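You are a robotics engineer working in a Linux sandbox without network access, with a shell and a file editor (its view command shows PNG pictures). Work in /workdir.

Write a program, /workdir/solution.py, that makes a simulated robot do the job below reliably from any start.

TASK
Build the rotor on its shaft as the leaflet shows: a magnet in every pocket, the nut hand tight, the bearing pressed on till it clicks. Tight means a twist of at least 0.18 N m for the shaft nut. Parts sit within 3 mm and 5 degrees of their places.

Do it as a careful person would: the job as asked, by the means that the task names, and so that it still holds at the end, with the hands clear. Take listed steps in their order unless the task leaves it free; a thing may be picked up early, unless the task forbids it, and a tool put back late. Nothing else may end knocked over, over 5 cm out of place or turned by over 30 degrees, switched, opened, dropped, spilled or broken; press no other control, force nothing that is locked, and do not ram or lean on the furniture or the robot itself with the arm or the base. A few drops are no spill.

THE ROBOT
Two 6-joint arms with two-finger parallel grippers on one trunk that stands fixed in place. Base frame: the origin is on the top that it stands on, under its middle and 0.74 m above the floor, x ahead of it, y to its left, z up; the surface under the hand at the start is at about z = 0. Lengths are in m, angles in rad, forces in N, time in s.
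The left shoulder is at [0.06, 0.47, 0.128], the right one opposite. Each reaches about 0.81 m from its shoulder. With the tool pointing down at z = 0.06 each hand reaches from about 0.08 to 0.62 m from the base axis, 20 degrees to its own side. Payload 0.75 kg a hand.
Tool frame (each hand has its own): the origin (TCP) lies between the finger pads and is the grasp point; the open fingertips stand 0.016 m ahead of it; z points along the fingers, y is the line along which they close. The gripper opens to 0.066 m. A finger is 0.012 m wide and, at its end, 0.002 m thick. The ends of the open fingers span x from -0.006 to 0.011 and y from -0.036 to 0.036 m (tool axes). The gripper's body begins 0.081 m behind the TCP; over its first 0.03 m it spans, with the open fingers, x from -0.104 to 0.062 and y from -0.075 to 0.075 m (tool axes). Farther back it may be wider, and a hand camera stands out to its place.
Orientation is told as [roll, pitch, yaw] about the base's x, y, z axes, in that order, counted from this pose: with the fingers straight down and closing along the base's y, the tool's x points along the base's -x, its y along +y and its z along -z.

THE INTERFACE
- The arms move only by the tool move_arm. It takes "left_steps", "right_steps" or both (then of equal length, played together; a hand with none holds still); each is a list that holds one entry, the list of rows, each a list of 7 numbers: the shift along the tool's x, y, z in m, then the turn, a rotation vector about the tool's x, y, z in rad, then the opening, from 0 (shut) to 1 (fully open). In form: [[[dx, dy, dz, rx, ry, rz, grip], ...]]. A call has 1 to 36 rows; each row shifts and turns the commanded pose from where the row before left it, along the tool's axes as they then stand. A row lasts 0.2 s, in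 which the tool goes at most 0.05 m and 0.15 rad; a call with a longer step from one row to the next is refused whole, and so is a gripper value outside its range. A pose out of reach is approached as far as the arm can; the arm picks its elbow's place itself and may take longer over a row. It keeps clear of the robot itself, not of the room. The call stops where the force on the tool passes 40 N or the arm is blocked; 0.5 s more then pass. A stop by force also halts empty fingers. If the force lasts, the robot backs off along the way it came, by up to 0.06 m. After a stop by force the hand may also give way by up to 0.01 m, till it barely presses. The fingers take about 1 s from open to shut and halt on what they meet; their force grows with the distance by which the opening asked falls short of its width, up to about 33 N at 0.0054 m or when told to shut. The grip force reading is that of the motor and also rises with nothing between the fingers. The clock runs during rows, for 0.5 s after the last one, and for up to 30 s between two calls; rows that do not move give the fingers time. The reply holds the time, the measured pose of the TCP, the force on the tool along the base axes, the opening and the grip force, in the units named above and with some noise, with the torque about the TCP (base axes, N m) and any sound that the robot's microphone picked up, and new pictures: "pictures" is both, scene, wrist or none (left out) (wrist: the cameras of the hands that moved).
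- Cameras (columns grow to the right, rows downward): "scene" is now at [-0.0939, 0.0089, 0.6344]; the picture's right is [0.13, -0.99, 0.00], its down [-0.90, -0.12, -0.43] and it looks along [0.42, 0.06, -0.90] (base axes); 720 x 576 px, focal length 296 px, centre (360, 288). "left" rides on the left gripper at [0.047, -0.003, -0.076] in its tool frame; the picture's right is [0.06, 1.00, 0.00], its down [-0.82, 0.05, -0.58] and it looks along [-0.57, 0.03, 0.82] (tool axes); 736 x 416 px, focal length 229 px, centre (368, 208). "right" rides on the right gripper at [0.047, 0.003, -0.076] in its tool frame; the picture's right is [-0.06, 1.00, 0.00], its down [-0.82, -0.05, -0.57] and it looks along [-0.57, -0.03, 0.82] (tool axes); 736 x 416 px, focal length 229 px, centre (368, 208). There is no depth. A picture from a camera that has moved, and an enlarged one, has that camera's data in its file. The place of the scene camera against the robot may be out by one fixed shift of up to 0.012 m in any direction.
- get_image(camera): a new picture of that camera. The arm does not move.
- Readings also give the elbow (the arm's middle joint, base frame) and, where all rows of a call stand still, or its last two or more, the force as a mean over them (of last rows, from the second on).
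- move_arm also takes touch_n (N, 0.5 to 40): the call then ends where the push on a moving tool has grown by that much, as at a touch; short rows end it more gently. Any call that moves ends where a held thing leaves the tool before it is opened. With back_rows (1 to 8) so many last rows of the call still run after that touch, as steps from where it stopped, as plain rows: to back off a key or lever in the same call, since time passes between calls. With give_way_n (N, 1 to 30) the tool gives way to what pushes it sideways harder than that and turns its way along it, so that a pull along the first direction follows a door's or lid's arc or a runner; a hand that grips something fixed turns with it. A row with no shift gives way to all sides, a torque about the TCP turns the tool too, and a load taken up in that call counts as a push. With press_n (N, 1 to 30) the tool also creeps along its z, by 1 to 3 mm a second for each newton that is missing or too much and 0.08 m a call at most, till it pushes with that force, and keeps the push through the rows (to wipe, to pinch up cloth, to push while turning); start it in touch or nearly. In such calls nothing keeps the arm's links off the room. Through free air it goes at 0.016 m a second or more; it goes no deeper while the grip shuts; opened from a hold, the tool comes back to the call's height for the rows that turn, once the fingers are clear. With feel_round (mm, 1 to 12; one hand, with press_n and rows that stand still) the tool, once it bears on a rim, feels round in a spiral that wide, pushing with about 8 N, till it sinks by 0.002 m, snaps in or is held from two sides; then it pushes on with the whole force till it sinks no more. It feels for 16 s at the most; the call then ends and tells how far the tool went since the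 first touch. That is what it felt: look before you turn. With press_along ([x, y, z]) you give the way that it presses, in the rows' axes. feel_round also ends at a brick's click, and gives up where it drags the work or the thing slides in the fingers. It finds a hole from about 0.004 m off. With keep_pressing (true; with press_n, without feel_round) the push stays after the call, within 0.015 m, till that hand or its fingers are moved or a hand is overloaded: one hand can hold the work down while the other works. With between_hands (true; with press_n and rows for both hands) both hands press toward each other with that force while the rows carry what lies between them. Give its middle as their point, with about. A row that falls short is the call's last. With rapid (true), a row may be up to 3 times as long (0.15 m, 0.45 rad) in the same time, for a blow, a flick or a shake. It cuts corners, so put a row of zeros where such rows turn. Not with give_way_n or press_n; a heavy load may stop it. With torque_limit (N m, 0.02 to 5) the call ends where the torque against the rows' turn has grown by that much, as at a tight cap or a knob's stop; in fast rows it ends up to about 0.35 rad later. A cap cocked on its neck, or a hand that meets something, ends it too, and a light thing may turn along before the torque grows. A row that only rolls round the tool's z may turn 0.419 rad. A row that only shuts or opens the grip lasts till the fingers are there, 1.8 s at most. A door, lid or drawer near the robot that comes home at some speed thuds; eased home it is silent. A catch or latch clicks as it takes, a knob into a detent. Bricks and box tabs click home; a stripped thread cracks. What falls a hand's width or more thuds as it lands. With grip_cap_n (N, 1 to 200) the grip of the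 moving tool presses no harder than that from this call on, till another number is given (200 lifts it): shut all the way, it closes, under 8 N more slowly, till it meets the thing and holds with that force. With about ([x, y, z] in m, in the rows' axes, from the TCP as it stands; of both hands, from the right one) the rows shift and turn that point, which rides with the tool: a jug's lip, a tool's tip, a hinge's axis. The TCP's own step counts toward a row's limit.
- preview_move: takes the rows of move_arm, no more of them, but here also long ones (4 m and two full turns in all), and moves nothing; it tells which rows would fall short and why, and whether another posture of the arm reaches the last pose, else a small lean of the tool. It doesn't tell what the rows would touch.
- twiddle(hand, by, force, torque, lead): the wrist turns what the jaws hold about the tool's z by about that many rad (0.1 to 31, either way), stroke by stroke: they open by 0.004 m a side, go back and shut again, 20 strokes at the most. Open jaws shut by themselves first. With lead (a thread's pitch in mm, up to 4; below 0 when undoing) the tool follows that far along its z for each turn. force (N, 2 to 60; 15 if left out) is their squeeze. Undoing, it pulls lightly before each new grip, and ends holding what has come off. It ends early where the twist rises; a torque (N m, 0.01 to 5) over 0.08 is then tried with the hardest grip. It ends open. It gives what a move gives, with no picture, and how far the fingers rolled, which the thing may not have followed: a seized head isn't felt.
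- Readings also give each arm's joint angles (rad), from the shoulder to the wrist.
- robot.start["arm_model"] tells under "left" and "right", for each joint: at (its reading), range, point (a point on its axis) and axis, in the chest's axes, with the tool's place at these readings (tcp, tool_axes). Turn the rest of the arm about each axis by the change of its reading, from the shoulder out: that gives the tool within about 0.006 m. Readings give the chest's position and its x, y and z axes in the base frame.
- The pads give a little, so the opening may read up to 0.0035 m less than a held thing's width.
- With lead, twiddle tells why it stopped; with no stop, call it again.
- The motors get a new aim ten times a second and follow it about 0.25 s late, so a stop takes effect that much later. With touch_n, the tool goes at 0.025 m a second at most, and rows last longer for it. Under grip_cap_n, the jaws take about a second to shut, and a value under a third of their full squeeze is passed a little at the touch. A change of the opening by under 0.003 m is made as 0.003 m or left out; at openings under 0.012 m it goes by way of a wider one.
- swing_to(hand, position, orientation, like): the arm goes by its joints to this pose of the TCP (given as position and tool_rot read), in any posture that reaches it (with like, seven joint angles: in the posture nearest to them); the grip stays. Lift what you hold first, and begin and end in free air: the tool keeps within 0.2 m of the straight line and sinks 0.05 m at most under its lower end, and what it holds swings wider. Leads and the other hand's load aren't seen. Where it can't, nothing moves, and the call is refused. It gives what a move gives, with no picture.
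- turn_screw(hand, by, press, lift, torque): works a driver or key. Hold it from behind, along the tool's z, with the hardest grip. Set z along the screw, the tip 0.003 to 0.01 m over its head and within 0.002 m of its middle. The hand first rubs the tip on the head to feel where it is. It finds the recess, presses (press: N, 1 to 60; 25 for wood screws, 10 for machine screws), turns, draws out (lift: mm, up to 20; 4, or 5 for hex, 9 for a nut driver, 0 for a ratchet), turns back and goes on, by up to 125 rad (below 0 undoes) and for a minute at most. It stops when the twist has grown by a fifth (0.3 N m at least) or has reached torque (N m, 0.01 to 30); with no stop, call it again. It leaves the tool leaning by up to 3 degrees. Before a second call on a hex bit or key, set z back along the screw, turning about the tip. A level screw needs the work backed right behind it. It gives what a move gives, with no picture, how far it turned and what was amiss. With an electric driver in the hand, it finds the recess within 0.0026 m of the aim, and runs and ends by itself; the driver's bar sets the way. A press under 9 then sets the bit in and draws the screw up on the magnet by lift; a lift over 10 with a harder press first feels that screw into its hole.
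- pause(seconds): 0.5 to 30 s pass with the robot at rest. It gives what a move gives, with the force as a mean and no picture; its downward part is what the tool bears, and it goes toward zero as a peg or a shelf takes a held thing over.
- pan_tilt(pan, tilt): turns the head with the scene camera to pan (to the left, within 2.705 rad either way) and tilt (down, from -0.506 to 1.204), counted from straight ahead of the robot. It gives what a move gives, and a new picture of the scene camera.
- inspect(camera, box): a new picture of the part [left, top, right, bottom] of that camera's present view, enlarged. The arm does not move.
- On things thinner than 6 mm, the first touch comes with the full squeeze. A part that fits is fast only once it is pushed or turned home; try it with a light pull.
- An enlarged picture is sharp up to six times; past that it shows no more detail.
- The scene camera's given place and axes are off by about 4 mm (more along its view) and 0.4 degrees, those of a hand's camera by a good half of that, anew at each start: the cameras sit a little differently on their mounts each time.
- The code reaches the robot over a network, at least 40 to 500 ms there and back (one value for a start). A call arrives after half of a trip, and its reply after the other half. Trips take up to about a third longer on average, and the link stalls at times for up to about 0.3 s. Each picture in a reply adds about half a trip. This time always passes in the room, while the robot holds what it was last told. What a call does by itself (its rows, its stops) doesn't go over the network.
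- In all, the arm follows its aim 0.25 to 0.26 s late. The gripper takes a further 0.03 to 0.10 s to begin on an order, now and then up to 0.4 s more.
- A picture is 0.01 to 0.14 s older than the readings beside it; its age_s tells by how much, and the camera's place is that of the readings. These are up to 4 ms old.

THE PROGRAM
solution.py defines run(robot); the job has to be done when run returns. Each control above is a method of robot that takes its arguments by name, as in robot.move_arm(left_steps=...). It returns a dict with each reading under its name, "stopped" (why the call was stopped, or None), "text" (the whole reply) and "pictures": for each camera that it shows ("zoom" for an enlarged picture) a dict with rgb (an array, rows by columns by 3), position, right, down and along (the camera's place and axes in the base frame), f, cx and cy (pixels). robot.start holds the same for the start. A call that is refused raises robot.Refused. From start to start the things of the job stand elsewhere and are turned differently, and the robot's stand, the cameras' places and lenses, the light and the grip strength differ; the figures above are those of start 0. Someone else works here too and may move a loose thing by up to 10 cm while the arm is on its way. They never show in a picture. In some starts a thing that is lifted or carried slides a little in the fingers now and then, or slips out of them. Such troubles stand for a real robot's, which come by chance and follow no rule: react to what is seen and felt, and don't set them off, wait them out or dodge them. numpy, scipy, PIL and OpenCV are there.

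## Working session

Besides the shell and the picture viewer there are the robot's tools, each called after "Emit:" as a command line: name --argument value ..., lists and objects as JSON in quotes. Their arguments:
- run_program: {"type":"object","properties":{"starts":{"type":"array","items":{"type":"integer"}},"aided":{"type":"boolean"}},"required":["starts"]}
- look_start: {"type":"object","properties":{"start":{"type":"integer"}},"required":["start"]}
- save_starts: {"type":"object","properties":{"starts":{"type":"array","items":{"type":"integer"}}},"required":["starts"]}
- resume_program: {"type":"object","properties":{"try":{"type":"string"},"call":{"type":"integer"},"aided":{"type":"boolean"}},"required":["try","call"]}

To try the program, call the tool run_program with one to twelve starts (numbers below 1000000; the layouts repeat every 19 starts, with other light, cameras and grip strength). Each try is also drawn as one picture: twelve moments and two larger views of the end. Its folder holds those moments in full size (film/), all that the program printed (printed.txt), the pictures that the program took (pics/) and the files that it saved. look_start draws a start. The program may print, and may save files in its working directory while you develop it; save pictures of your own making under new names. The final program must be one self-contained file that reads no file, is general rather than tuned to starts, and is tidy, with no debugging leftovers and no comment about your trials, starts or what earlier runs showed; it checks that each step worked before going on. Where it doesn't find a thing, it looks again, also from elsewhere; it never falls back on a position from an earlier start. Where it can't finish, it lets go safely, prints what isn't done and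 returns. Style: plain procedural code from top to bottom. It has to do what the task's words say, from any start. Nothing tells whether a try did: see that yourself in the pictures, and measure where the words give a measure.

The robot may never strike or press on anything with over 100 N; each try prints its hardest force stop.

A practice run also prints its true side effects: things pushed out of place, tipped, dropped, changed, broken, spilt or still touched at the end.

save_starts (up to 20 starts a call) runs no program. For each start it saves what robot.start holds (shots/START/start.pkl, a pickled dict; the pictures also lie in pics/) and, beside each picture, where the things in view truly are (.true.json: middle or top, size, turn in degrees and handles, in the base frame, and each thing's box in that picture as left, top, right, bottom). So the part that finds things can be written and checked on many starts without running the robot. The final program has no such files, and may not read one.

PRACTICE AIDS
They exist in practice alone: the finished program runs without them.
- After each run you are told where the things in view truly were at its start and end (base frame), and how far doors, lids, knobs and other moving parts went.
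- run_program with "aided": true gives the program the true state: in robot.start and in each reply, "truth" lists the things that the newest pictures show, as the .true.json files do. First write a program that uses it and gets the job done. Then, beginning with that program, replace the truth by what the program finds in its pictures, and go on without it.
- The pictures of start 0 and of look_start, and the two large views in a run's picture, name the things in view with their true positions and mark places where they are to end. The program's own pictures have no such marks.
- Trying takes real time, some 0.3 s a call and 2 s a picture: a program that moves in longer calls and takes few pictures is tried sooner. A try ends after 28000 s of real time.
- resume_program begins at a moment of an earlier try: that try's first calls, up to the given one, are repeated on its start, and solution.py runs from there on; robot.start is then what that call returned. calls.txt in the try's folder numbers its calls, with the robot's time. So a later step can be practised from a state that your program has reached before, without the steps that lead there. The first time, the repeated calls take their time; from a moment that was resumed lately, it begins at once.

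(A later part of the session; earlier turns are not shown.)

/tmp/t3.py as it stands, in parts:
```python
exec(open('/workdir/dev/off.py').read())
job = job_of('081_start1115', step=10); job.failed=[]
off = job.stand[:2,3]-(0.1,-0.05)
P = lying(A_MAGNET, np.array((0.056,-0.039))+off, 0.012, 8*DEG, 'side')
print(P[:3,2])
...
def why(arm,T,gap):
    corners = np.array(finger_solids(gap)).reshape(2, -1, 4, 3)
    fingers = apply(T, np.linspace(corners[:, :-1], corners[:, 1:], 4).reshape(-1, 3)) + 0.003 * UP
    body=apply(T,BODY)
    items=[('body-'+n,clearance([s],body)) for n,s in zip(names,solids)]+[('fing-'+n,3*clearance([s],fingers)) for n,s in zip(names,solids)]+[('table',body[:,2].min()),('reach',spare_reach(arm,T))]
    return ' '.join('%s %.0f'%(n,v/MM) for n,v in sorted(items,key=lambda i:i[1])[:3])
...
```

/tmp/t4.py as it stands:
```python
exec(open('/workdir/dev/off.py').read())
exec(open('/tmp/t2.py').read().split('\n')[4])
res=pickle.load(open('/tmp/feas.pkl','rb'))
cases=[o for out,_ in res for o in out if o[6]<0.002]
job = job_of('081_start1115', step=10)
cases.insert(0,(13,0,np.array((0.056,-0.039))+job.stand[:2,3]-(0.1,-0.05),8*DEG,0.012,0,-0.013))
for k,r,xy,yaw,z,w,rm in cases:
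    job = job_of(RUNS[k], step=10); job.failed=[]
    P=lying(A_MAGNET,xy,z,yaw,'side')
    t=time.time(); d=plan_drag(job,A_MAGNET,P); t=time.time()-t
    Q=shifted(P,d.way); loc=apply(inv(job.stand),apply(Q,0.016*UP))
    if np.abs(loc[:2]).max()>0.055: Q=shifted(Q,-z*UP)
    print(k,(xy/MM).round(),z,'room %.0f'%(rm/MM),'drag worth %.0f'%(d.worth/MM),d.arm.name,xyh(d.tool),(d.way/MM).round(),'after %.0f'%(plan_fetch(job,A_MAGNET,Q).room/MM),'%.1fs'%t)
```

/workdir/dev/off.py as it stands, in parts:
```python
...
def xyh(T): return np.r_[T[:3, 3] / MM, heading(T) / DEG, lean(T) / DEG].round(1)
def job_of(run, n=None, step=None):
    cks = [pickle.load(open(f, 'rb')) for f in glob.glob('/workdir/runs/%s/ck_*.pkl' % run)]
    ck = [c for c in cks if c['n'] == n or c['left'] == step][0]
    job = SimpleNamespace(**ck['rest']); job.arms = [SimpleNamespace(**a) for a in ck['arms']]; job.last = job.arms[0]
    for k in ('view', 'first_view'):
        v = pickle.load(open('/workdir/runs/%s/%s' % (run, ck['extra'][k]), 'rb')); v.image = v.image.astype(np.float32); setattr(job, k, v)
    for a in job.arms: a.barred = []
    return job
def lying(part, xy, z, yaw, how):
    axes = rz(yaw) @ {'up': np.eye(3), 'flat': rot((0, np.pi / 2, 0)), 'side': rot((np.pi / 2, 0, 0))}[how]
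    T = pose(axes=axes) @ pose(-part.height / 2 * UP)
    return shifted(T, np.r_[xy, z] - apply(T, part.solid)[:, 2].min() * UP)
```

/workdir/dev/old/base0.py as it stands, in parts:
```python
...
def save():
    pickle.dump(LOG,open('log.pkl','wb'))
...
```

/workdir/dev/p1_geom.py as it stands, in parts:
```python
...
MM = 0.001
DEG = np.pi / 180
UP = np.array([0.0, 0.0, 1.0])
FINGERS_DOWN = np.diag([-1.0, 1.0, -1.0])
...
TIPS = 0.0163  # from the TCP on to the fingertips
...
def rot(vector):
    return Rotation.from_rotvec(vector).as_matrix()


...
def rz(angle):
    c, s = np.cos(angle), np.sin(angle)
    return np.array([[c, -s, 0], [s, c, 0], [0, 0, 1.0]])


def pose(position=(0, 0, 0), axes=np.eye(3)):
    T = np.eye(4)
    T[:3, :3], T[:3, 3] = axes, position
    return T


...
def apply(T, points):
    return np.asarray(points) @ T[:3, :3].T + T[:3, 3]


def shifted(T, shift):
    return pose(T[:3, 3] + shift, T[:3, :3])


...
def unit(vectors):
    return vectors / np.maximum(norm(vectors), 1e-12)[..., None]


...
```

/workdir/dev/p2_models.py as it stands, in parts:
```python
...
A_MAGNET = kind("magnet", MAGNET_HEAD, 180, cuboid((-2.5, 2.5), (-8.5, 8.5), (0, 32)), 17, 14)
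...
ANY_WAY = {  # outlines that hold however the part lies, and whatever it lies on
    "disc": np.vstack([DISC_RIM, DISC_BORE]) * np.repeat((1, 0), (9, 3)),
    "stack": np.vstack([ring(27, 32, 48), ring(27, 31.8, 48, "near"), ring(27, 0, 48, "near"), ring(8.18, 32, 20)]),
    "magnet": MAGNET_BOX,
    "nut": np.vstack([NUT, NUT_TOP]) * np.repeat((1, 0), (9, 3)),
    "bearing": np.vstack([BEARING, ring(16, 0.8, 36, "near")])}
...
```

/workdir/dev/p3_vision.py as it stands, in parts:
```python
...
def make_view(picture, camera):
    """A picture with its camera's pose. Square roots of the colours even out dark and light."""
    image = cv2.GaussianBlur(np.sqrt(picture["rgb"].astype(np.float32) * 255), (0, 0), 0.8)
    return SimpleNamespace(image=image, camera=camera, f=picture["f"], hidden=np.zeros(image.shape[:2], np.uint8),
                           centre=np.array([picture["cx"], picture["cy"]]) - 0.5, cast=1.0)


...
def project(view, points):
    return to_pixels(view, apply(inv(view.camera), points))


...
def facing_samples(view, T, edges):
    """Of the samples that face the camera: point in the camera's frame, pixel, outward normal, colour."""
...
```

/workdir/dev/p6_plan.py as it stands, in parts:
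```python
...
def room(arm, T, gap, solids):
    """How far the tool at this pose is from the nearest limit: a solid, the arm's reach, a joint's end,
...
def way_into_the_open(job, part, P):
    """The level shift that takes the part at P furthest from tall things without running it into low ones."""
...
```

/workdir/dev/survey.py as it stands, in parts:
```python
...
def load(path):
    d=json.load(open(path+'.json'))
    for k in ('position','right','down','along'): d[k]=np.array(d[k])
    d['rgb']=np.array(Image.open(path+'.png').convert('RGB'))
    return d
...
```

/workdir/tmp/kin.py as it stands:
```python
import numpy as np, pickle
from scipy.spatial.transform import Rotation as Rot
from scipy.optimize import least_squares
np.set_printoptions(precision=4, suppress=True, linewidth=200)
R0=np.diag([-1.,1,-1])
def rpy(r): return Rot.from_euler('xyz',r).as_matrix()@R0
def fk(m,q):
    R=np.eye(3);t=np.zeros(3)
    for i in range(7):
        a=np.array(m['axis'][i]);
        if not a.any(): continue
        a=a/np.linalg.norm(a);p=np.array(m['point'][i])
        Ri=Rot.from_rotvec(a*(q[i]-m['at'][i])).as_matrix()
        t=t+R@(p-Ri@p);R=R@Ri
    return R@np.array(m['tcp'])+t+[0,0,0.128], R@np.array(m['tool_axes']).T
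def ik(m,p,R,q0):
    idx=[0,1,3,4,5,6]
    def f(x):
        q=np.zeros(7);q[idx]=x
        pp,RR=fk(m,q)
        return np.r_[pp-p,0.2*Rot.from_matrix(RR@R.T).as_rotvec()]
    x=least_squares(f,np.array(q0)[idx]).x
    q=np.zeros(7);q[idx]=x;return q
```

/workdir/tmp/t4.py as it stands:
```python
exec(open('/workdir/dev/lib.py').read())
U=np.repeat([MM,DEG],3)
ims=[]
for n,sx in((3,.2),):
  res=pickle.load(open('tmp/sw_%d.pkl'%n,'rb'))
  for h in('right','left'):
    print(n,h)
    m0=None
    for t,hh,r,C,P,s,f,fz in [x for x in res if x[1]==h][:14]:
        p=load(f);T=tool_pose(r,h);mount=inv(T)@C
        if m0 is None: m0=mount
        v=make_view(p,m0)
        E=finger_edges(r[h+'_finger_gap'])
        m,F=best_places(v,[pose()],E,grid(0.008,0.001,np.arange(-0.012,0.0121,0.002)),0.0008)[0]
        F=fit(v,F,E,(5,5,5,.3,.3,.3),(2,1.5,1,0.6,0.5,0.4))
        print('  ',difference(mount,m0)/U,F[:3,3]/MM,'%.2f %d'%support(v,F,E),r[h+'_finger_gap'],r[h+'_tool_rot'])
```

```bash
cd /workdir && cat dev/looks.py; sed -n 1,400p dev/p3_vision.py
```

```text
exec(open('/workdir/dev/lib.py').read())
import re
src=''.join(open(f).read() for f in sorted(glob.glob('/workdir/dev/p[1-9]_*.py')))
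exec('\n'.join(l for l in src.split('\n') if not l.endswith('  #D')))
def cases(pattern='032_*'):
    out=[]
    for run in sorted(glob.glob('/workdir/runs/'+pattern)):
        M=pickle.load(open(run+'/meta.pkl','rb')); run=run.split('/')[-1]
        for L in M.get('looks',[]):
            off=L['stand'][:3,3]-np.round(L['stand'][:3,3]/0.05)*0.05
            truth={tuple(t['centre']):t for n in L['ns'] for t in M[n]['truth'] if 'magnet' in t['name']}
            known=[s.mean(0) for s in L['loose']+L['built'] if len(s)==8 and np.ptp(s[:,2])>0.03]
            L['truth']=[dict(t,c=np.array(t['centre'])+off) for t in truth.values() if all(norm(np.array(t['centre'])+off-k)>0.007 for k in known)]
            L['target']=[t for t in L['truth'] if all(norm(t['c']-s)>0.004 for s in L['strays']) and norm((t['c']-L['centre'])[:2])<0.04 and (t['c'][2]>0.06)==(L['centre'][2]>0)]
            L['run']=run; out.append(L)
    return out
def judge(L,P):
    """'ok', 'near' (right place, wrong way), 'other' stray, or 'false'"""
    if P is None: return 'none',None
    c=apply(P,0.016*UP)
    for t in sorted(L['truth'],key=lambda t:norm(t['c']-c))[:1]:
        d=c-t['c']; tilt=min(t.get('tilt',0),180-t.get('tilt',0)); dl=min(lean(P)/DEG,180-lean(P)/DEG)-tilt
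        y=P[:3,1]; dy=wrap(np.arctan2(y[1],y[0])/DEG-t['yaw'],180) if abs(y[2])<0.7 else 0
        e=np.r_[d/MM,dl,dy].round(0)
        if norm(d)<0.02: return ('ok' if norm(d[:2])<0.0075 and abs(d[2])<0.005 and abs(dl)<10 and abs(dy)<12 else 'near')+('' if any(t is u for u in L['target']) else '*'),e
    return 'false',None
# ---------------------------------------------------------------- finding outlines in pictures


def camera_pose(picture):
    axes = np.c_[picture["right"], picture["down"], picture["along"]]
    return pose(picture["position"], Rotation.from_matrix(axes).as_matrix())


def make_view(picture, camera):
    """A picture with its camera's pose. Square roots of the colours even out dark and light."""
    image = cv2.GaussianBlur(np.sqrt(picture["rgb"].astype(np.float32) * 255), (0, 0), 0.8)
    return SimpleNamespace(image=image, camera=camera, f=picture["f"], hidden=np.zeros(image.shape[:2], np.uint8),
                           centre=np.array([picture["cx"], picture["cy"]]) - 0.5, cast=1.0)


def to_pixels(view, points):
    """Pixels of points that are given in the camera's frame."""
    return points[..., :2] / np.maximum(points[..., 2:], 0.004) * view.f + view.centre


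def project(view, points):
    return to_pixels(view, apply(inv(view.camera), points))


def sample(image, pixels):
    pixels = pixels.astype(np.float32)
    return cv2.remap(image, pixels[..., 0], pixels[..., 1], cv2.INTER_LINEAR, borderMode=cv2.BORDER_REPLICATE)


def warmth(colours):
    return np.median(colours[..., 0] / (colours[..., 2] + 1))


def warmth_at(view, points):
    """How much redder than the table the view is at these points, whatever its camera's colour cast."""
    return warmth(sample(view.image, project(view, points.reshape(1, -1, 3)))) / view.cast


def hide(view, points, margin=2):
    """Marks what a convex solid covers in the view."""
    hull = cv2.convexHull(np.round(project(view, points)).astype(np.int32))
    cv2.fillConvexPoly(view.hidden, hull, 1)
    cv2.polylines(view.hidden, [hull], True, 1, 2 * margin + 1)


def unshaded(view, T, edges, solids):
    """The samples that the part's own upright cylinders (radius, foot, top) leave in sight."""
    P = edges[:, :3] / MM
    ray = apply(inv(T), view.camera[:3, 3]) / MM - P
    keep = np.ones(len(P), bool)
    for radius, foot, top in solids:
        nearest = -np.sum(P[:, :2] * ray[:, :2], 1) / np.sum(ray[:, :2] ** 2, 1)
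        along = np.clip(nearest, (foot - P[:, 2]) / ray[:, 2], (top - P[:, 2]) / ray[:, 2])
        keep &= (P[:, 2] > foot + 0.3) | (norm(P[:, :2] + along[:, None] * ray[:, :2]) > radius)
    return edges[keep]


def facing_samples(view, T, edges):
    """Of the samples that face the camera: point in the camera's frame, pixel, outward normal, colour."""
    E = placed(inv(view.camera) @ T, edges)
    E = E[(np.sum(E[:, 6:9] * unit(E[:, :3]), 1) < -0.04) & (E[:, 2] > 0.02)]
    pixels = to_pixels(view, E[:, :3])
    tangent = unit(to_pixels(view, E[:, :3] + 1e-4 * E[:, 3:6]) - pixels)
    return E[:, :3], pixels, np.c_[-tangent[:, 1], tangent[:, 0]], E[:, 9:]


def in_sight(view, pixels):
    size = np.array(view.hidden.shape[::-1])
    u, v = np.clip(np.round(pixels), 0, size - 1).astype(int).T
    return np.all((pixels > 3) & (pixels < size - 4), 1) & (view.hidden[v, u] == 0)


def nearest_edges(view, pixels, normals, colours, reach, spread):
    """How far along each normal the likeliest edge lies (px), and its contrast (0 for none)."""
    steps = np.arange(-np.ceil(reach) - 1, np.ceil(reach) + 1.1, 0.5)
    across = pixels[:, None] + steps[:, None] * normals[:, None]
    tangents = np.c_[normals[:, 1], -normals[:, 0]][:, None]
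    profile = np.mean([sample(view.image, across + k * spread * tangents) for k in (-1, -0.5, 0, 0.5, 1)], 0)
    slope = profile[:, 2:] - profile[:, :-2]
    slope = np.where(colours.any(1)[:, None], np.einsum("nkc,nc->nk", slope, colours), norm(slope))
    before, here, after, steps = slope[:, :-2], slope[:, 1:-1], slope[:, 2:], steps[2:-2]
    peak = (here >= before) & (here > after) & (here > 2)
    score = peak * np.sqrt(np.abs(here)) * np.exp(-(steps / reach) ** 2)
    best = np.arange(len(pixels)), score.argmax(1)
    bend = np.minimum(before[best] - 2 * here[best] + after[best], -1e-6)
    offset = steps[best[1]] + np.clip(0.25 * (before[best] - after[best]) / bend, -0.5, 0.5)
    return offset, here[best] * peak[best]


def measure(view, T, edges, reach):
    """For the samples in sight: offset to the picture's edge (m), its contrast, how the offset
    changes with a nudge of the pose, and the size of a pixel there."""
    points, pixels, normals, colours = facing_samples(view, T, edges)
    seen = in_sight(view, pixels)
    if seen.sum() < 3:
        return np.zeros(0), np.zeros(0), np.zeros((0, 6)), MM
    points, pixels, normals, colours = points[seen], pixels[seen], normals[seen], colours[seen]
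    pixel = np.median(points[:, 2]) / view.f
    spread = np.clip(0.5 * MM / pixel, 1, 4)
    offset, contrast = nearest_edges(view, pixels, normals, colours, max(reach / pixel, 1.8), spread)
    way = np.c_[normals, -np.sum(normals * points[:, :2], 1) / points[:, 2]] * (view.f * pixel / points[:, 2:])
    way = way @ view.camera[:3, :3].T
    return offset * pixel, contrast, np.c_[way, np.cross(apply(view.camera, points) - T[:3, 3], way)], pixel


def support(view, T, edges):
    """The share of the samples in sight that lie on an edge of the picture, and their number."""
    offset, contrast, _, pixel = measure(view, T, edges, 0.7 * MM)
    good = (contrast > 2.8) & (np.abs(offset) < max(0.35 * MM, pixel))
    return (good.mean() if len(good) else 0.0), len(good)


def closeness(view, T, edges):
    """Like the support, but finer: 1 where all samples lie exactly on clear edges."""
    offset, contrast, _, _ = measure(view, T, edges, 0.5 * MM)
    return np.sum(np.minimum(contrast / 8, 1) * np.exp(-(offset / (0.3 * MM)) ** 2)) / max(len(offset), 1)


def certainty(view, T, edges):
    """Like the closeness, but high only if the edges on every side are there, and most of them in sight."""
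    _, pixels, normals, _ = facing_samples(view, T, edges)
    offset, contrast, _, _ = measure(view, T, edges, 0.5 * MM)
    if len(offset) < 10:
        return 0.0
    seen = in_sight(view, pixels)
    outward = (normals * np.sign(np.sum(normals * (pixels - pixels.mean(0)), 1))[:, None])[seen]
    alike = np.exp(12 * (outward @ outward.T - 1))
    good = alike @ (np.minimum(contrast / 8, 1) * np.exp(-(offset / (0.45 * MM)) ** 4)) / alike.sum(1)
    return np.exp(np.average(np.log(good + 0.02), weights=1 / alike.sum(1))) * min(1, 1.5 * seen.mean())


def fit(views, T, edges, doubt, reaches=(2.5, 1.6, 1.0, 0.6, 0.5)):
    """Refines a part's pose in one view or a list of them. doubt: how far it may be off, for
    the shift along (mm) and the turn about (degrees) the base's axes. reaches: in mm."""
    expected, firmness = T, np.diag(1 / (np.array(doubt) * np.repeat([MM, DEG], 3)) ** 2)
    for reach in reaches:
        measures = [measure(view, T, edges, reach * MM) for view in np.atleast_1d(views)]
        offset, contrast, J = (np.concatenate([entry[k] for entry in measures]) for k in range(3))
        scatter = max(0.25 * reach * MM, 0.6 * max(entry[3] for entry in measures))
        away, change = difference(T, expected), np.zeros(6)
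        for _ in range(6):
            weight = np.minimum(contrast / 8, 1) / (scatter ** 2 + (offset - J @ change) ** 2) / 3
            change = np.linalg.solve(J.T @ (weight[:, None] * J) + firmness, J.T @ (weight * offset) - firmness @ away)
        T = nudged(T, change)
    return T


def edge_maps(view, scale, colours):
    """For each colour and each of 16 directions, how clearly such an edge runs through each pixel."""
    image = cv2.resize(view.image, None, fx=scale, fy=scale, interpolation=cv2.INTER_AREA)
    gx, gy = (cv2.Sobel(image, cv2.CV_32F, *order) / 8 for order in ((1, 0), (0, 1)))
    hidden = cv2.resize(view.hidden, image.shape[1::-1], interpolation=cv2.INTER_NEAREST) > 0
    maps = np.zeros((len(colours), 16) + image.shape[:2], np.float32)
    for k in range(16):
        c, s = float(np.cos(k * np.pi / 8)), float(np.sin(k * np.pi / 8))
        across, along = c * gx + s * gy, c * gy - s * gx
        for i, colour in enumerate(colours.astype(np.float32)):
            slope = across @ colour - np.abs(along @ colour) if colour.any() else norm(across) - norm(along)
            clarity = np.where(hidden, 0, np.maximum(slope, 0) / (np.abs(slope) + 4)).astype(np.float32)
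            maps[i, k] = cv2.blur(cv2.dilate(clarity, np.ones((3, 3))), (3, 3))
    maps[:, :, hidden] = 0.2
    maps[..., [0, -1], :] = maps[..., [0, -1]] = 0.1
    return maps


def match_scores(view, poses, edges, shifts, pixel):
    """How well the outline lies on the picture's edges, for each pose with each shift."""
    camera = inv(view.camera)
    depth = np.median(apply(camera, [T[:3, 3] for T in poses])[:, 2])
    scale = min(1.0, max(depth, 0.08) / view.f / pixel)
    colours = np.unique(edges[:, 9:], axis=0)
    maps = edge_maps(view, scale, colours)
    height, width = maps.shape[2:]
    steps = np.float32(camera[:3, :3] @ shifts.T)
    f, cx, cy = np.float32(np.r_[view.f, view.centre + 0.5] * scale)
    scores = np.zeros((len(poses), len(shifts)), np.float32)
    for row, T in enumerate(poses):
        points, _, normals, wanted = facing_samples(view, T, edges)
        ways = np.round(np.arctan2(normals[:, 1], normals[:, 0]) * 8 / np.pi).astype(int) % 16
        layers = np.int32(norm(wanted[:, None] - colours).argmin(1) * 16 + ways)[:, None]
        x, y, z = np.float32(points.T[:, :, None]) + steps[:, None]
        zoom = f / np.maximum(z, 0.004)
        u, v = np.int32(np.clip(x * zoom + cx, 0, width - 1)), np.int32(np.clip(y * zoom + cy, 0, height - 1))
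        scores[row] = maps.take((layers * height + v) * width + u).sum(0) / max(len(points), 1)
    return scores


def best_places(views, poses, edges, shifts, pixel, count=1, apart=0.02):
    """Tries each pose with each shift in one view or a list of them, at a coarseness of pixel (m).
    Gives the best results that lie apart from each other."""
    scores = sum(match_scores(view, poses, edges, shifts, pixel) for view in np.atleast_1d(views)) + 1
    places, found = np.array([T[:3, 3] for T in poses]), []
    while len(found) < count and scores.any():
        i, k = np.unravel_index(scores.argmax(), scores.shape)
        found.append(shifted(poses[i], shifts[k]))
        scores[norm(places[:, None] + shifts - found[-1][:3, 3]) < apart] = 0
    return found


def turned(T, angles):
    """The pose turned about its own z by each of the angles (degrees)."""
    return [T @ pose(axes=rz(a * DEG)) for a in angles]


def thinned(edges, count):
    return edges[::max(1, len(edges) // count)]


def locate(view, part, centres, half, pixel, count):
    """Looks for a part that lies level within half of any of the centres.
    Gives (support, pose) for so many of its likeliest places, best first."""
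    turns = np.linspace(0, part.period, int(part.period * DEG * part.radius / (2.5 * pixel)) + 1, endpoint=False)
    poses = [T for centre in centres for T in turned(pose(centre), turns)]
    apart = 1.2 * part.radius if len(centres) > 1 else 0.0025
    found = []
    for T in best_places(view, poses, thinned(part.outline, 110), grid(half, pixel), pixel, count, apart):
        edges = unshaded(view, T, part.outline, STAND_SOLIDS if part is A_STAND else [])
        T = fit(view, T, edges, (5, 5, 2, 0.3, 0.3, 10), np.maximum(np.array([2, 1.5, 1, 0.6, 0.4]) * pixel / MM, 0.5))
        share, seen = support(view, T, edges)
        found.append((share * min(1, 2 * seen / max(1, len(facing_samples(view, T, edges)[0]))), T))
    return sorted(found, key=lambda entry: -entry[0])


def closest_fit(view, poses, edges, shifts, doubt):
    """Of all these poses with all these small shifts, the one that fits best once it is refined."""
    starts = best_places(view, poses, thinned(edges, 110), shifts, 0.0006, 10, 0.0021)
    fits = [fit(view, T, edges, doubt, (1.3, 0.9, 0.6, 0.5, 0.4)) for T in starts]
    return max(fits, key=lambda T: closeness(view, T, edges))
```

```bash
cd /workdir && cat > /tmp/t6.py <<'E'
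exec(open('/workdir/dev/off.py').read())
import json
from PIL import Image
run='086_start1134'
M=pickle.load(open('runs/%s/meta.pkl'%run,'rb'))
zs=sorted([f for f in glob.glob('runs/%s/pics/*_zoom.json'%run)],key=lambda f:int(f.split('/')[-1].split('_')[0]))
def view_of(n):
    m=M[n]
    for f in zs:
        j=json.load(open(f))
        if abs(j['f']-m['pic']['f'])<0.06 and abs(j['cx']-m['pic']['cx'])<0.06 and abs(j['cy']-m['pic']['cy'])<0.06:
            j['rgb']=np.array(Image.open(f[:-4]+'png').convert('RGB')); v=make_view(j,m['camera']); v.rgb=j['rgb']; v.m=m; v.file=f; return v
if __name__=='__main__':
    ns=[n for n in M if isinstance(n,int) and 143<n<163 and M[n]['arm']]
    print(ns)
    job=job_of('085_start1134',n=123)
    off=job.stand[:2,3]-(0.1,-0.05); print(off)
    tiles=[]
    for n in sorted(ns):
        v=view_of(n); print(n,v.file,xyh(v.m['arm']['tool']),v.m['arm']['name'])
        P=lying(A_MAGNET,np.array((0.056,-0.039))+off,0.012,12*DEG,'side')
        im=v.rgb.copy()
        for p in facing_samples(v,P,ANY_WAY['magnet'])[1]: cv2.circle(im,tuple(int(x) for x in p),1,(255,0,0),-1)
        for s in job.built:
            cv2.polylines(im,[cv2.convexHull(np.round(project(v,s)).astype(np.int32))],True,(0,255,0),1)
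        tiles.append(im)
    Image.fromarray(np.vstack([np.hstack(tiles[:2]),np.hstack(tiles[2:4])])).save('/tmp/m.png')
E
python3 /tmp/t6.py; grep -n "def hand_view" -A22 dev/p5_look.py
```

```text
[146, 151, 156, 161]
[-0.01 -0.01]
146 runs/086_start1134/pics/213_zoom.json [ 110.7 -122.1  101.5   33.3  179.3] right
151 runs/086_start1134/pics/219_zoom.json [  75.9 -118.7  105.7   95.1  179.8] right
156 runs/086_start1134/pics/225_zoom.json [ 82.1 -13.7 103.9 179.8 179.8] right
161 runs/086_start1134/pics/230_zoom.json [ 97.  -43.8 106.9 115.5 179.9] right
72:def hand_view(arm, centre, radius):
73-    """The enlarged part of the hand camera's picture that shows a ball round the centre."""
74-    camera, lens = arm.tool @ arm.mount, arm.lens
75-    size = np.array(lens["rgb"].shape[1::-1])
76-    point = apply(inv(camera), centre)
77-    half = size / size[1] * np.clip(1.2 * radius * lens["f"] / point[2], size[1] / 12, size[1] / 2.1)
78-    middle = np.clip(point[:2] / point[2] * lens["f"] + (lens["cx"], lens["cy"]), half, size - half)
79-    box = [*map(int, middle - half), *map(int, middle + half)]
80-    picture = arm.robot.inspect(camera=arm.name, box=box)["pictures"]["zoom"]
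81-    view = make_view(picture, camera)
82-    view.cast = arm.cast
83-    for solid in finger_solids(arm.gap):
84-        hide(view, apply(arm.tool, solid))
85-    return view
86-
87-
88-# ---------------------------------------------------------------- calibration
89-
90-# Places round the stand to look from: distance, height, and degrees aside from the way to the shoulder.
91-LOOKOUTS = [(0.06, 0.2, 0), (0.1, 0.17, 40), (0.11, 0.16, -20), (0.17, 0.11, 10), (0.09, 0.19, 20), (0.14, 0.14, -10)]
92-
93-
94-def measure_mount(arm):
```

View /tmp/m.png

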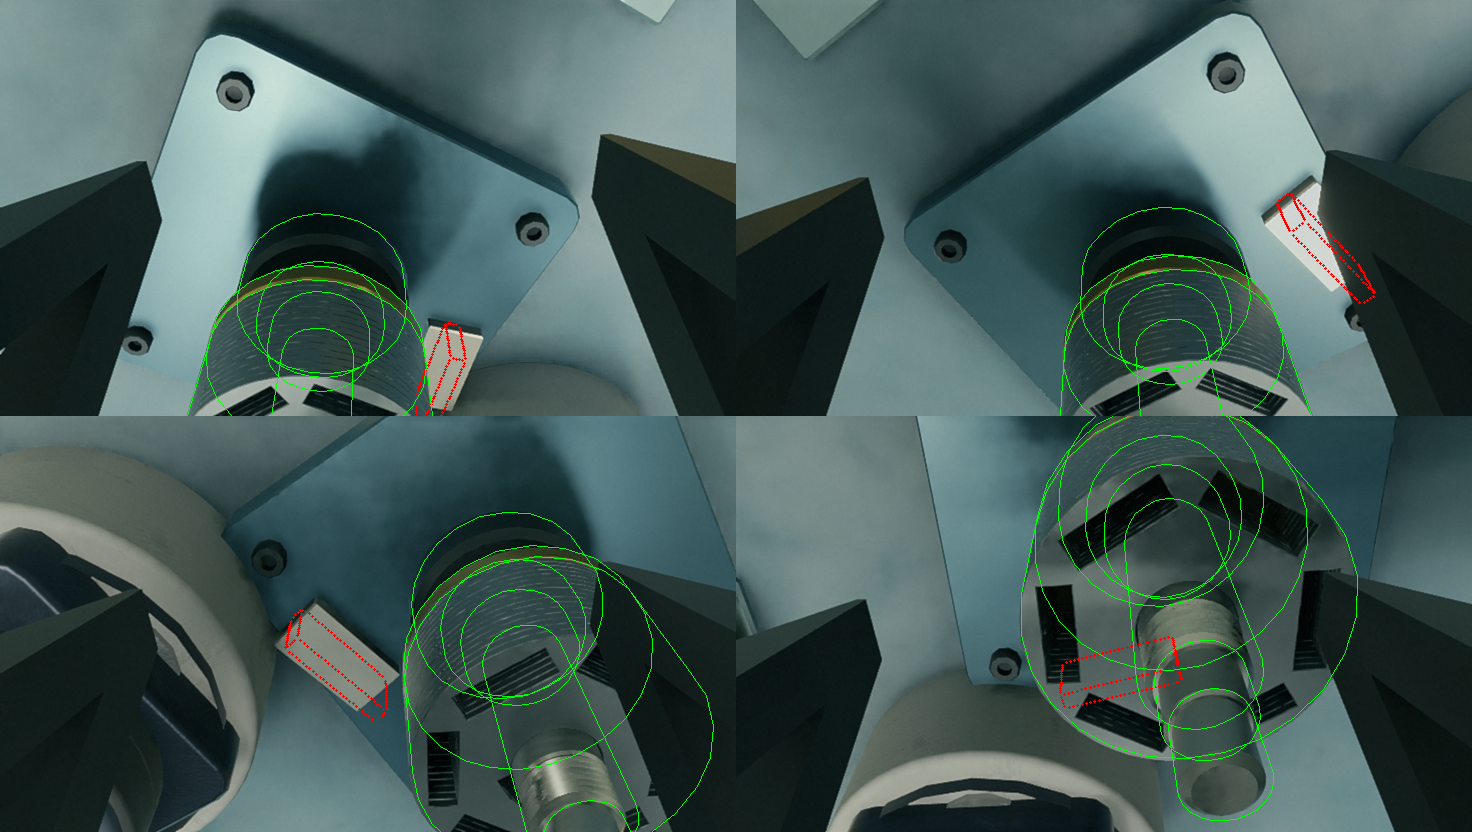

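```bash
cd /workdir && sed -i "s/yaw,'side')/yaw,'flat')/" /tmp/t2.py /tmp/t4.py && sed -i 's/8\*DEG,0.012,0,-0.013/102*DEG,0.012,0,-0.013/' /tmp/t4.py && time python3 /tmp/t2.py && python3 /tmp/t4.py
```

```text
0 [248.  11.] 39:9 40:9 43:9 44:9 50:9 53:8 56:21 69:14 74:11 78:14 81:5 83:14 86:18 88:25
1 [260.   1.] 34:9 35:9 36:9 41:9 43:9 44:6 45:9 48:9 48:21 51:8 77:19 80:15 83:25 87:10
2 [160.  96.] 33:5 38:9 38:9 38:9 42:9 43:9 47:9 49:9 52:9 54:9 55:9 57:21 80:17 88:20
3 [202.  -8.] 37:9 39:9 41:9 43:9 45:9 49:9 72:15 76:25 77:19 82:14 83:18 86:22 87:14 88:19
4 [156. -59.] 42:9 43:9 43:6 45:9 52:6 54:17 55:9 61:17 78:21 79:19 85:17 86:11 86:4 87:11
5 [260.   6.] 46:9 46:9 49:9 51:9 54:9 55:9 56:21 71:24 73:12 78:21 78:12 81:24 86:31 89:16
6 [241.  43.] 40:9 41:9 45:9 53:9 54:9 56:9 72:22 77:24 77:17 81:19 83:19 83:25 84:25 88:21
7 [199.  53.] 35:9 40:9 41:9 41:9 42:9 43:9 45:9 45:9 47:9 54:21 54:9 81:27 82:22 85:12
8 [204. -38.] 41:9 42:9 43:8 43:9 47:9 48:9 50:9 51:9 55:9 79:17 79:14 83:17 85:18 89:21
9 [144. -58.] 36:9 42:9 50:9 52:9 74:12 77:14 77:-3 77:14 78:18 78:21 81:-3 82:16 83:16 84:19
10 [155. -60.] 40:9 41:9 41:9 48:6 57:9 71:3 73:14 75:8 76:27 78:2 81:14 81:14 87:20 87:11
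11 [246.   5.] 34:9 40:9 40:9 42:9 44:9 45:7 45:9 51:9 52:9 70:15 71:14 74:24 79:25 84:24
12 [95.  1.] 42:9 43:7 44:9 44:7 45:9 47:9 47:9 49:9 49:9 77:11 81:19 83:18 83:18 86:29
13 [101. -42.] 36:9 42:-8 45:2 47:9 55:6 59:21 73:11 74:12 75:25 75:0 77:26 80:20 87:14 89:14
14 [196. -40.] 41:9 42:9 44:9 45:9 49:7 57:8 59:21 72:11 76:14 82:21 83:16 84:20 85:6 88:21
15 [251. -14.] 37:9 44:9 44:9 44:9 45:9 47:9 52:9 52:9 76:16 79:11 81:11 82:16 84:6 84:27
16 [155.  -4.] 33:9 37:4 38:9 40:9 41:9 41:9 44:0 50:4 55:9 56:17 57:9 82:18 89:18 89:14
17 [190. -13.] 35:9 44:9 46:9 50:8 52:9 53:9 53:9 59:17 64:7 73:16 82:4 84:8 84:1 85:21
18 [154.   5.] 37:7 37:9 41:6 45:9 49:-1 51:9 52:-3 52:7 55:9 68:12 74:13 82:16 85:27 86:26
266 0.0 0.022556390977443608
13 [ 57. -31.] 0.012 room -13 drag worth -8 right [  49.9  -54.6   27.7 -110.   142. ] [-10. -39.   0.] after 6 5.0s
9 [ 69. -78.] 0 room -3 drag worth 4 right [  56.2  -95.    15.7 -120.   142. ] [-28. -28.   0.] after 11 5.2s
9 [ 63. -58.] 0 room -3 drag worth -6 right [ 56.6 -71.4  21.2  80.  154. ] [-20. -35.   0.] after 6 5.1s
10 [ 79. -76.] 0 room 2 drag worth 0 right [  62.5  -92.4   15.7 -120.   142. ] [-22. -13.   0.] after 7 5.3s
13 [ 58. -57.] 0.012 room 2 drag worth 1 right [ 57.1 -70.4  32.  120.  142. ] [-20. -35.   0.] after 19 5.5s
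13 [69. 25.] 0 room 0 drag worth 23 left [ 83.7  41.5  18.1  50.  154. ] [18. 18.  0.] after 19 5.2s
13 [83. -4.] 0.012 room -8 drag worth 14 left [ 89.7  15.2  30.1  50.  154. ] [ 0. 40.  0.] after 16 5.1s
16 [112.   7.] 0.012 room -0 drag worth 3 left [109.9  26.4  27.7  60.  142. ] [-28.  28.   0.] after 2 5.0s
17 [112.  19.] 0 room 1 drag worth 8 left [111.5  23.4  21.3   0.  180. ] [-28.  28.   0.] after 14 4.3s
18 [102.  -0.] 0.012 room -3 drag worth 0 left [103.7  -5.8  33.3   0.  180. ] [-10. -39.   0.] after -5 3.7s
18 [106.  -7.] 0.012 room -1 drag worth 2 left [103.4 -16.1  33.3   0.  180. ] [-20. -35.   0.] after -4 4.8s
real	7m39.542s
user	13m55.920s
sys	0m1.157s
```

```bash
cd /workdir && sed -i "s/job_of('081_start1115', step=10)/job_of('085_start1134', n=123)/; s/8\*DEG, 'side'/102*DEG, 'flat'/" /tmp/t3.py && python3 /tmp/t3.py | head -24 && cat > /tmp/t5.py <<'E'
src=open('/tmp/t3.py').read().split('slants =')[0]
exec(src)
corners=apply(P,A_MAGNET.solid); way=way_into_the_open(job,A_MAGNET,P); print(way/MM)
for share in (0.32,):
    spot = corners.mean(0) * (1, 1, 0) + corners[:, 2].max() * UP + share * np.ptp(corners @ unit(way)) * unit(way)
    opts=[]
    for arm, yaw, pitch in product(job.arms, np.arange(0, 360, 10) * DEG, np.radians((0, 20, -20, 26,-26, 32, -32, 38,-38,45,-45))):
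        T = pose(spot, rz(yaw) @ rot((0, pitch, 0)) @ FINGERS_DOWN) @ pose((-0.0035, 0, -TIPS))
        rs=[room(arm, shifted(T, shift), 0, solids) for shift in (0.04 * UP, 0 * way, way)]
        opts.append((min(rs),arm,T,rs))
    for r,arm,T,rs in sorted(opts,key=lambda o:-o[0])[:8]:
        print(share,arm.name,xyh(T),np.round(np.array(rs)/MM),why(arm,T,0),'|',why(arm,shifted(T,way),0))
E
python3 /tmp/t5.py
```

```text
[-0.21  0.98  0.  ]
left 0 worth -22 room -18 gap 42 [ 53.5 -47.4  28.5   0.  180. ] [ 0.  0. -1.] body-pole -18 fing-stack -10 body-nut -8
right 0 worth -22 room -18 gap 42 [ 53.5 -47.4  28.5   0.  180. ] [ 0.  0. -1.] body-pole -18 fing-stack -10 body-nut -8
left -0.3 worth -25 room -19 gap 42 [ 60.9 -47.8  28.5   0.  180. ] [ 0.  0. -1.] fing-stack -19 body-pole -13 body-nut -8
right -0.3 worth -25 room -19 gap 42 [ 60.9 -47.8  28.5   0.  180. ] [ 0.  0. -1.] fing-stack -19 body-pole -13 body-nut -8
left 0 worth -20 room -20 gap 39 [ 53.4 -46.5  28.5   0.  180. ] [ 0.  0. -1.] fing-stack -20 fing-pole -18 body-pole -9
right 0 worth -20 room -20 gap 39 [ 53.4 -46.5  28.5   0.  180. ] [ 0.  0. -1.] fing-stack -20 fing-pole -18 body-pole -9
left 0.4 worth -30 room -23 gap 42 [ 47.2 -47.1  28.4  -3.  166. ] [-0.24  0.01 -0.97] fing-stack -23 fing-pole -21 body-nut -12
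right 0.4 worth -30 room -23 gap 42 [ 47.2 -47.1  28.4  -3.  166. ] [-0.24  0.01 -0.97] fing-stack -23 fing-pole -21 body-nut -12
left 0 worth -24 room -24 gap 39 [ 46.6 -48.   28.5   0.  180. ] [ 0.  0. -1.] body-pole -24 fing-stack -20 fing-pole -18
right 0 worth -24 room -24 gap 39 [ 46.6 -48.   28.5   0.  180. ] [ 0.  0. -1.] body-pole -24 fing-stack -20 fing-pole -18
left 0.3 worth -30 room -24 gap 42 [ 46.1 -47.   28.5   0.  180. ] [ 0.  0. -1.] body-pole -24 fing-pole -16 body-nut -3
right 0.3 worth -30 room -24 gap 42 [ 46.1 -47.   28.5   0.  180. ] [ 0.  0. -1.] body-pole -24 fing-pole -16 body-nut -3
left -0.4 worth -31 room -25 gap 42 [ 63.4 -47.9  28.5   0.  180. ] [ 0.  0. -1.] fing-stack -25 body-pole -11 body-nut -8
right -0.4 worth -31 room -25 gap 42 [ 63.4 -47.9  28.5   0.  180. ] [ 0.  0. -1.] fing-stack -25 body-pole -11 body-nut -8
left 0.4 worth -33 room -26 gap 42 [ 43.6 -46.9  28.5   0.  180. ] [ 0.  0. -1.] body-pole -26 fing-pole -23 body-nut -0
right 0.4 worth -33 room -26 gap 42 [ 43.6 -46.9  28.5   0.  180. ] [ 0.  0. -1.] body-pole -26 fing-pole -23 body-nut -0

right 0 worth -44 room -42 gap 24 [ 52.5 -58.9  26.9 -78.  148. ] [-0.11  0.52 -0.85] fing-nut -42 fing-stack -41 fing-shaft1 -19
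left 0 worth -45 room -43 gap 24 [ 52.  -56.5  27.9 -78.  157. ] [-0.08  0.38 -0.92] fing-stack -43 fing-nut -22 body-nut -7
right 0 worth -45 room -43 gap 24 [ 52.  -56.5  27.9 -78.  157. ] [-0.08  0.38 -0.92] fing-stack -43 fing-nut -22 body-nut -7
left 0 worth -45 room -43 gap 24 [ 50.6 -50.2  30.6 102.  157. ] [-0.08  0.38 -0.92] fing-stack -43 fing-nut -10 body-nut -8
right 0 worth -45 room -43 gap 24 [ 50.6 -50.2  30.6 102.  157. ] [-0.08  0.38 -0.92] fing-stack -43 fing-nut -10 body-nut -8
right -0.4 worth -51 room -44 gap 24 [ 55.6 -73.5  25.7 -78.  140. ] [-0.13  0.63 -0.77] fing-stack -44 fing-nut -8 body-loose1 7
[-0.21  0.98  0.  ]
[-10.35 -38.64   0.  ]
0.32 right [  42.2  -71.6   26.1 -110.   135. ] [3. 3. 2.] body-pole 5 fing-plate 13 table 19 | fing-plate 13 body-loose1 18 table 19
0.32 right [ 43.9 -66.9  31.   70.  135. ] [3. 0. 6.] body-pole 0 fing-plate 13 body-stack 26 | fing-plate 13 body-loose1 23 fing-fix3 26
0.32 right [ 47.8 -60.6  33.5 110.  160. ] [ 4. -5.  4.] fing-stack -5 body-nut -4 body-shaft2 -2 | body-nut 4 body-shaft2 6 body-pole 6
0.32 right [  42.6  -70.5   27.7 -110.   142. ] [ 0. -5. -0.] body-pole -5 fing-plate 14 body-stack 20 | fing-plate 14 fing-fix3 26 body-loose1 29
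0.32 right [ 50.  -66.8  31.1 -70.  160. ] [ 4. -5.  3.] body-nut -5 fing-stack -5 body-shaft2 -3 | body-nut 3 body-shaft2 12 body-shaft1 16
0.32 right [  45.2  -68.6   30.1 -100.   154. ] [-1. -7. -1.] body-pole -7 fing-stack -1 body-nut 4 | fing-plate 17 fing-fix3 26 body-pole 28
0.32 right [ 44.5 -65.3  32.   70.  142. ] [-3. -9. -0.] body-pole -9 fing-plate 14 body-stack 21 | fing-plate 14 fing-fix3 26 body-pole 27
0.32 right [ 47.  -62.4  33.2  90.  154. ] [  6. -10.  -3.] fing-stack -10 body-shaft2 -1 body-pole -0 | fing-plate 17 fing-fix3 23 body-stack 24
```

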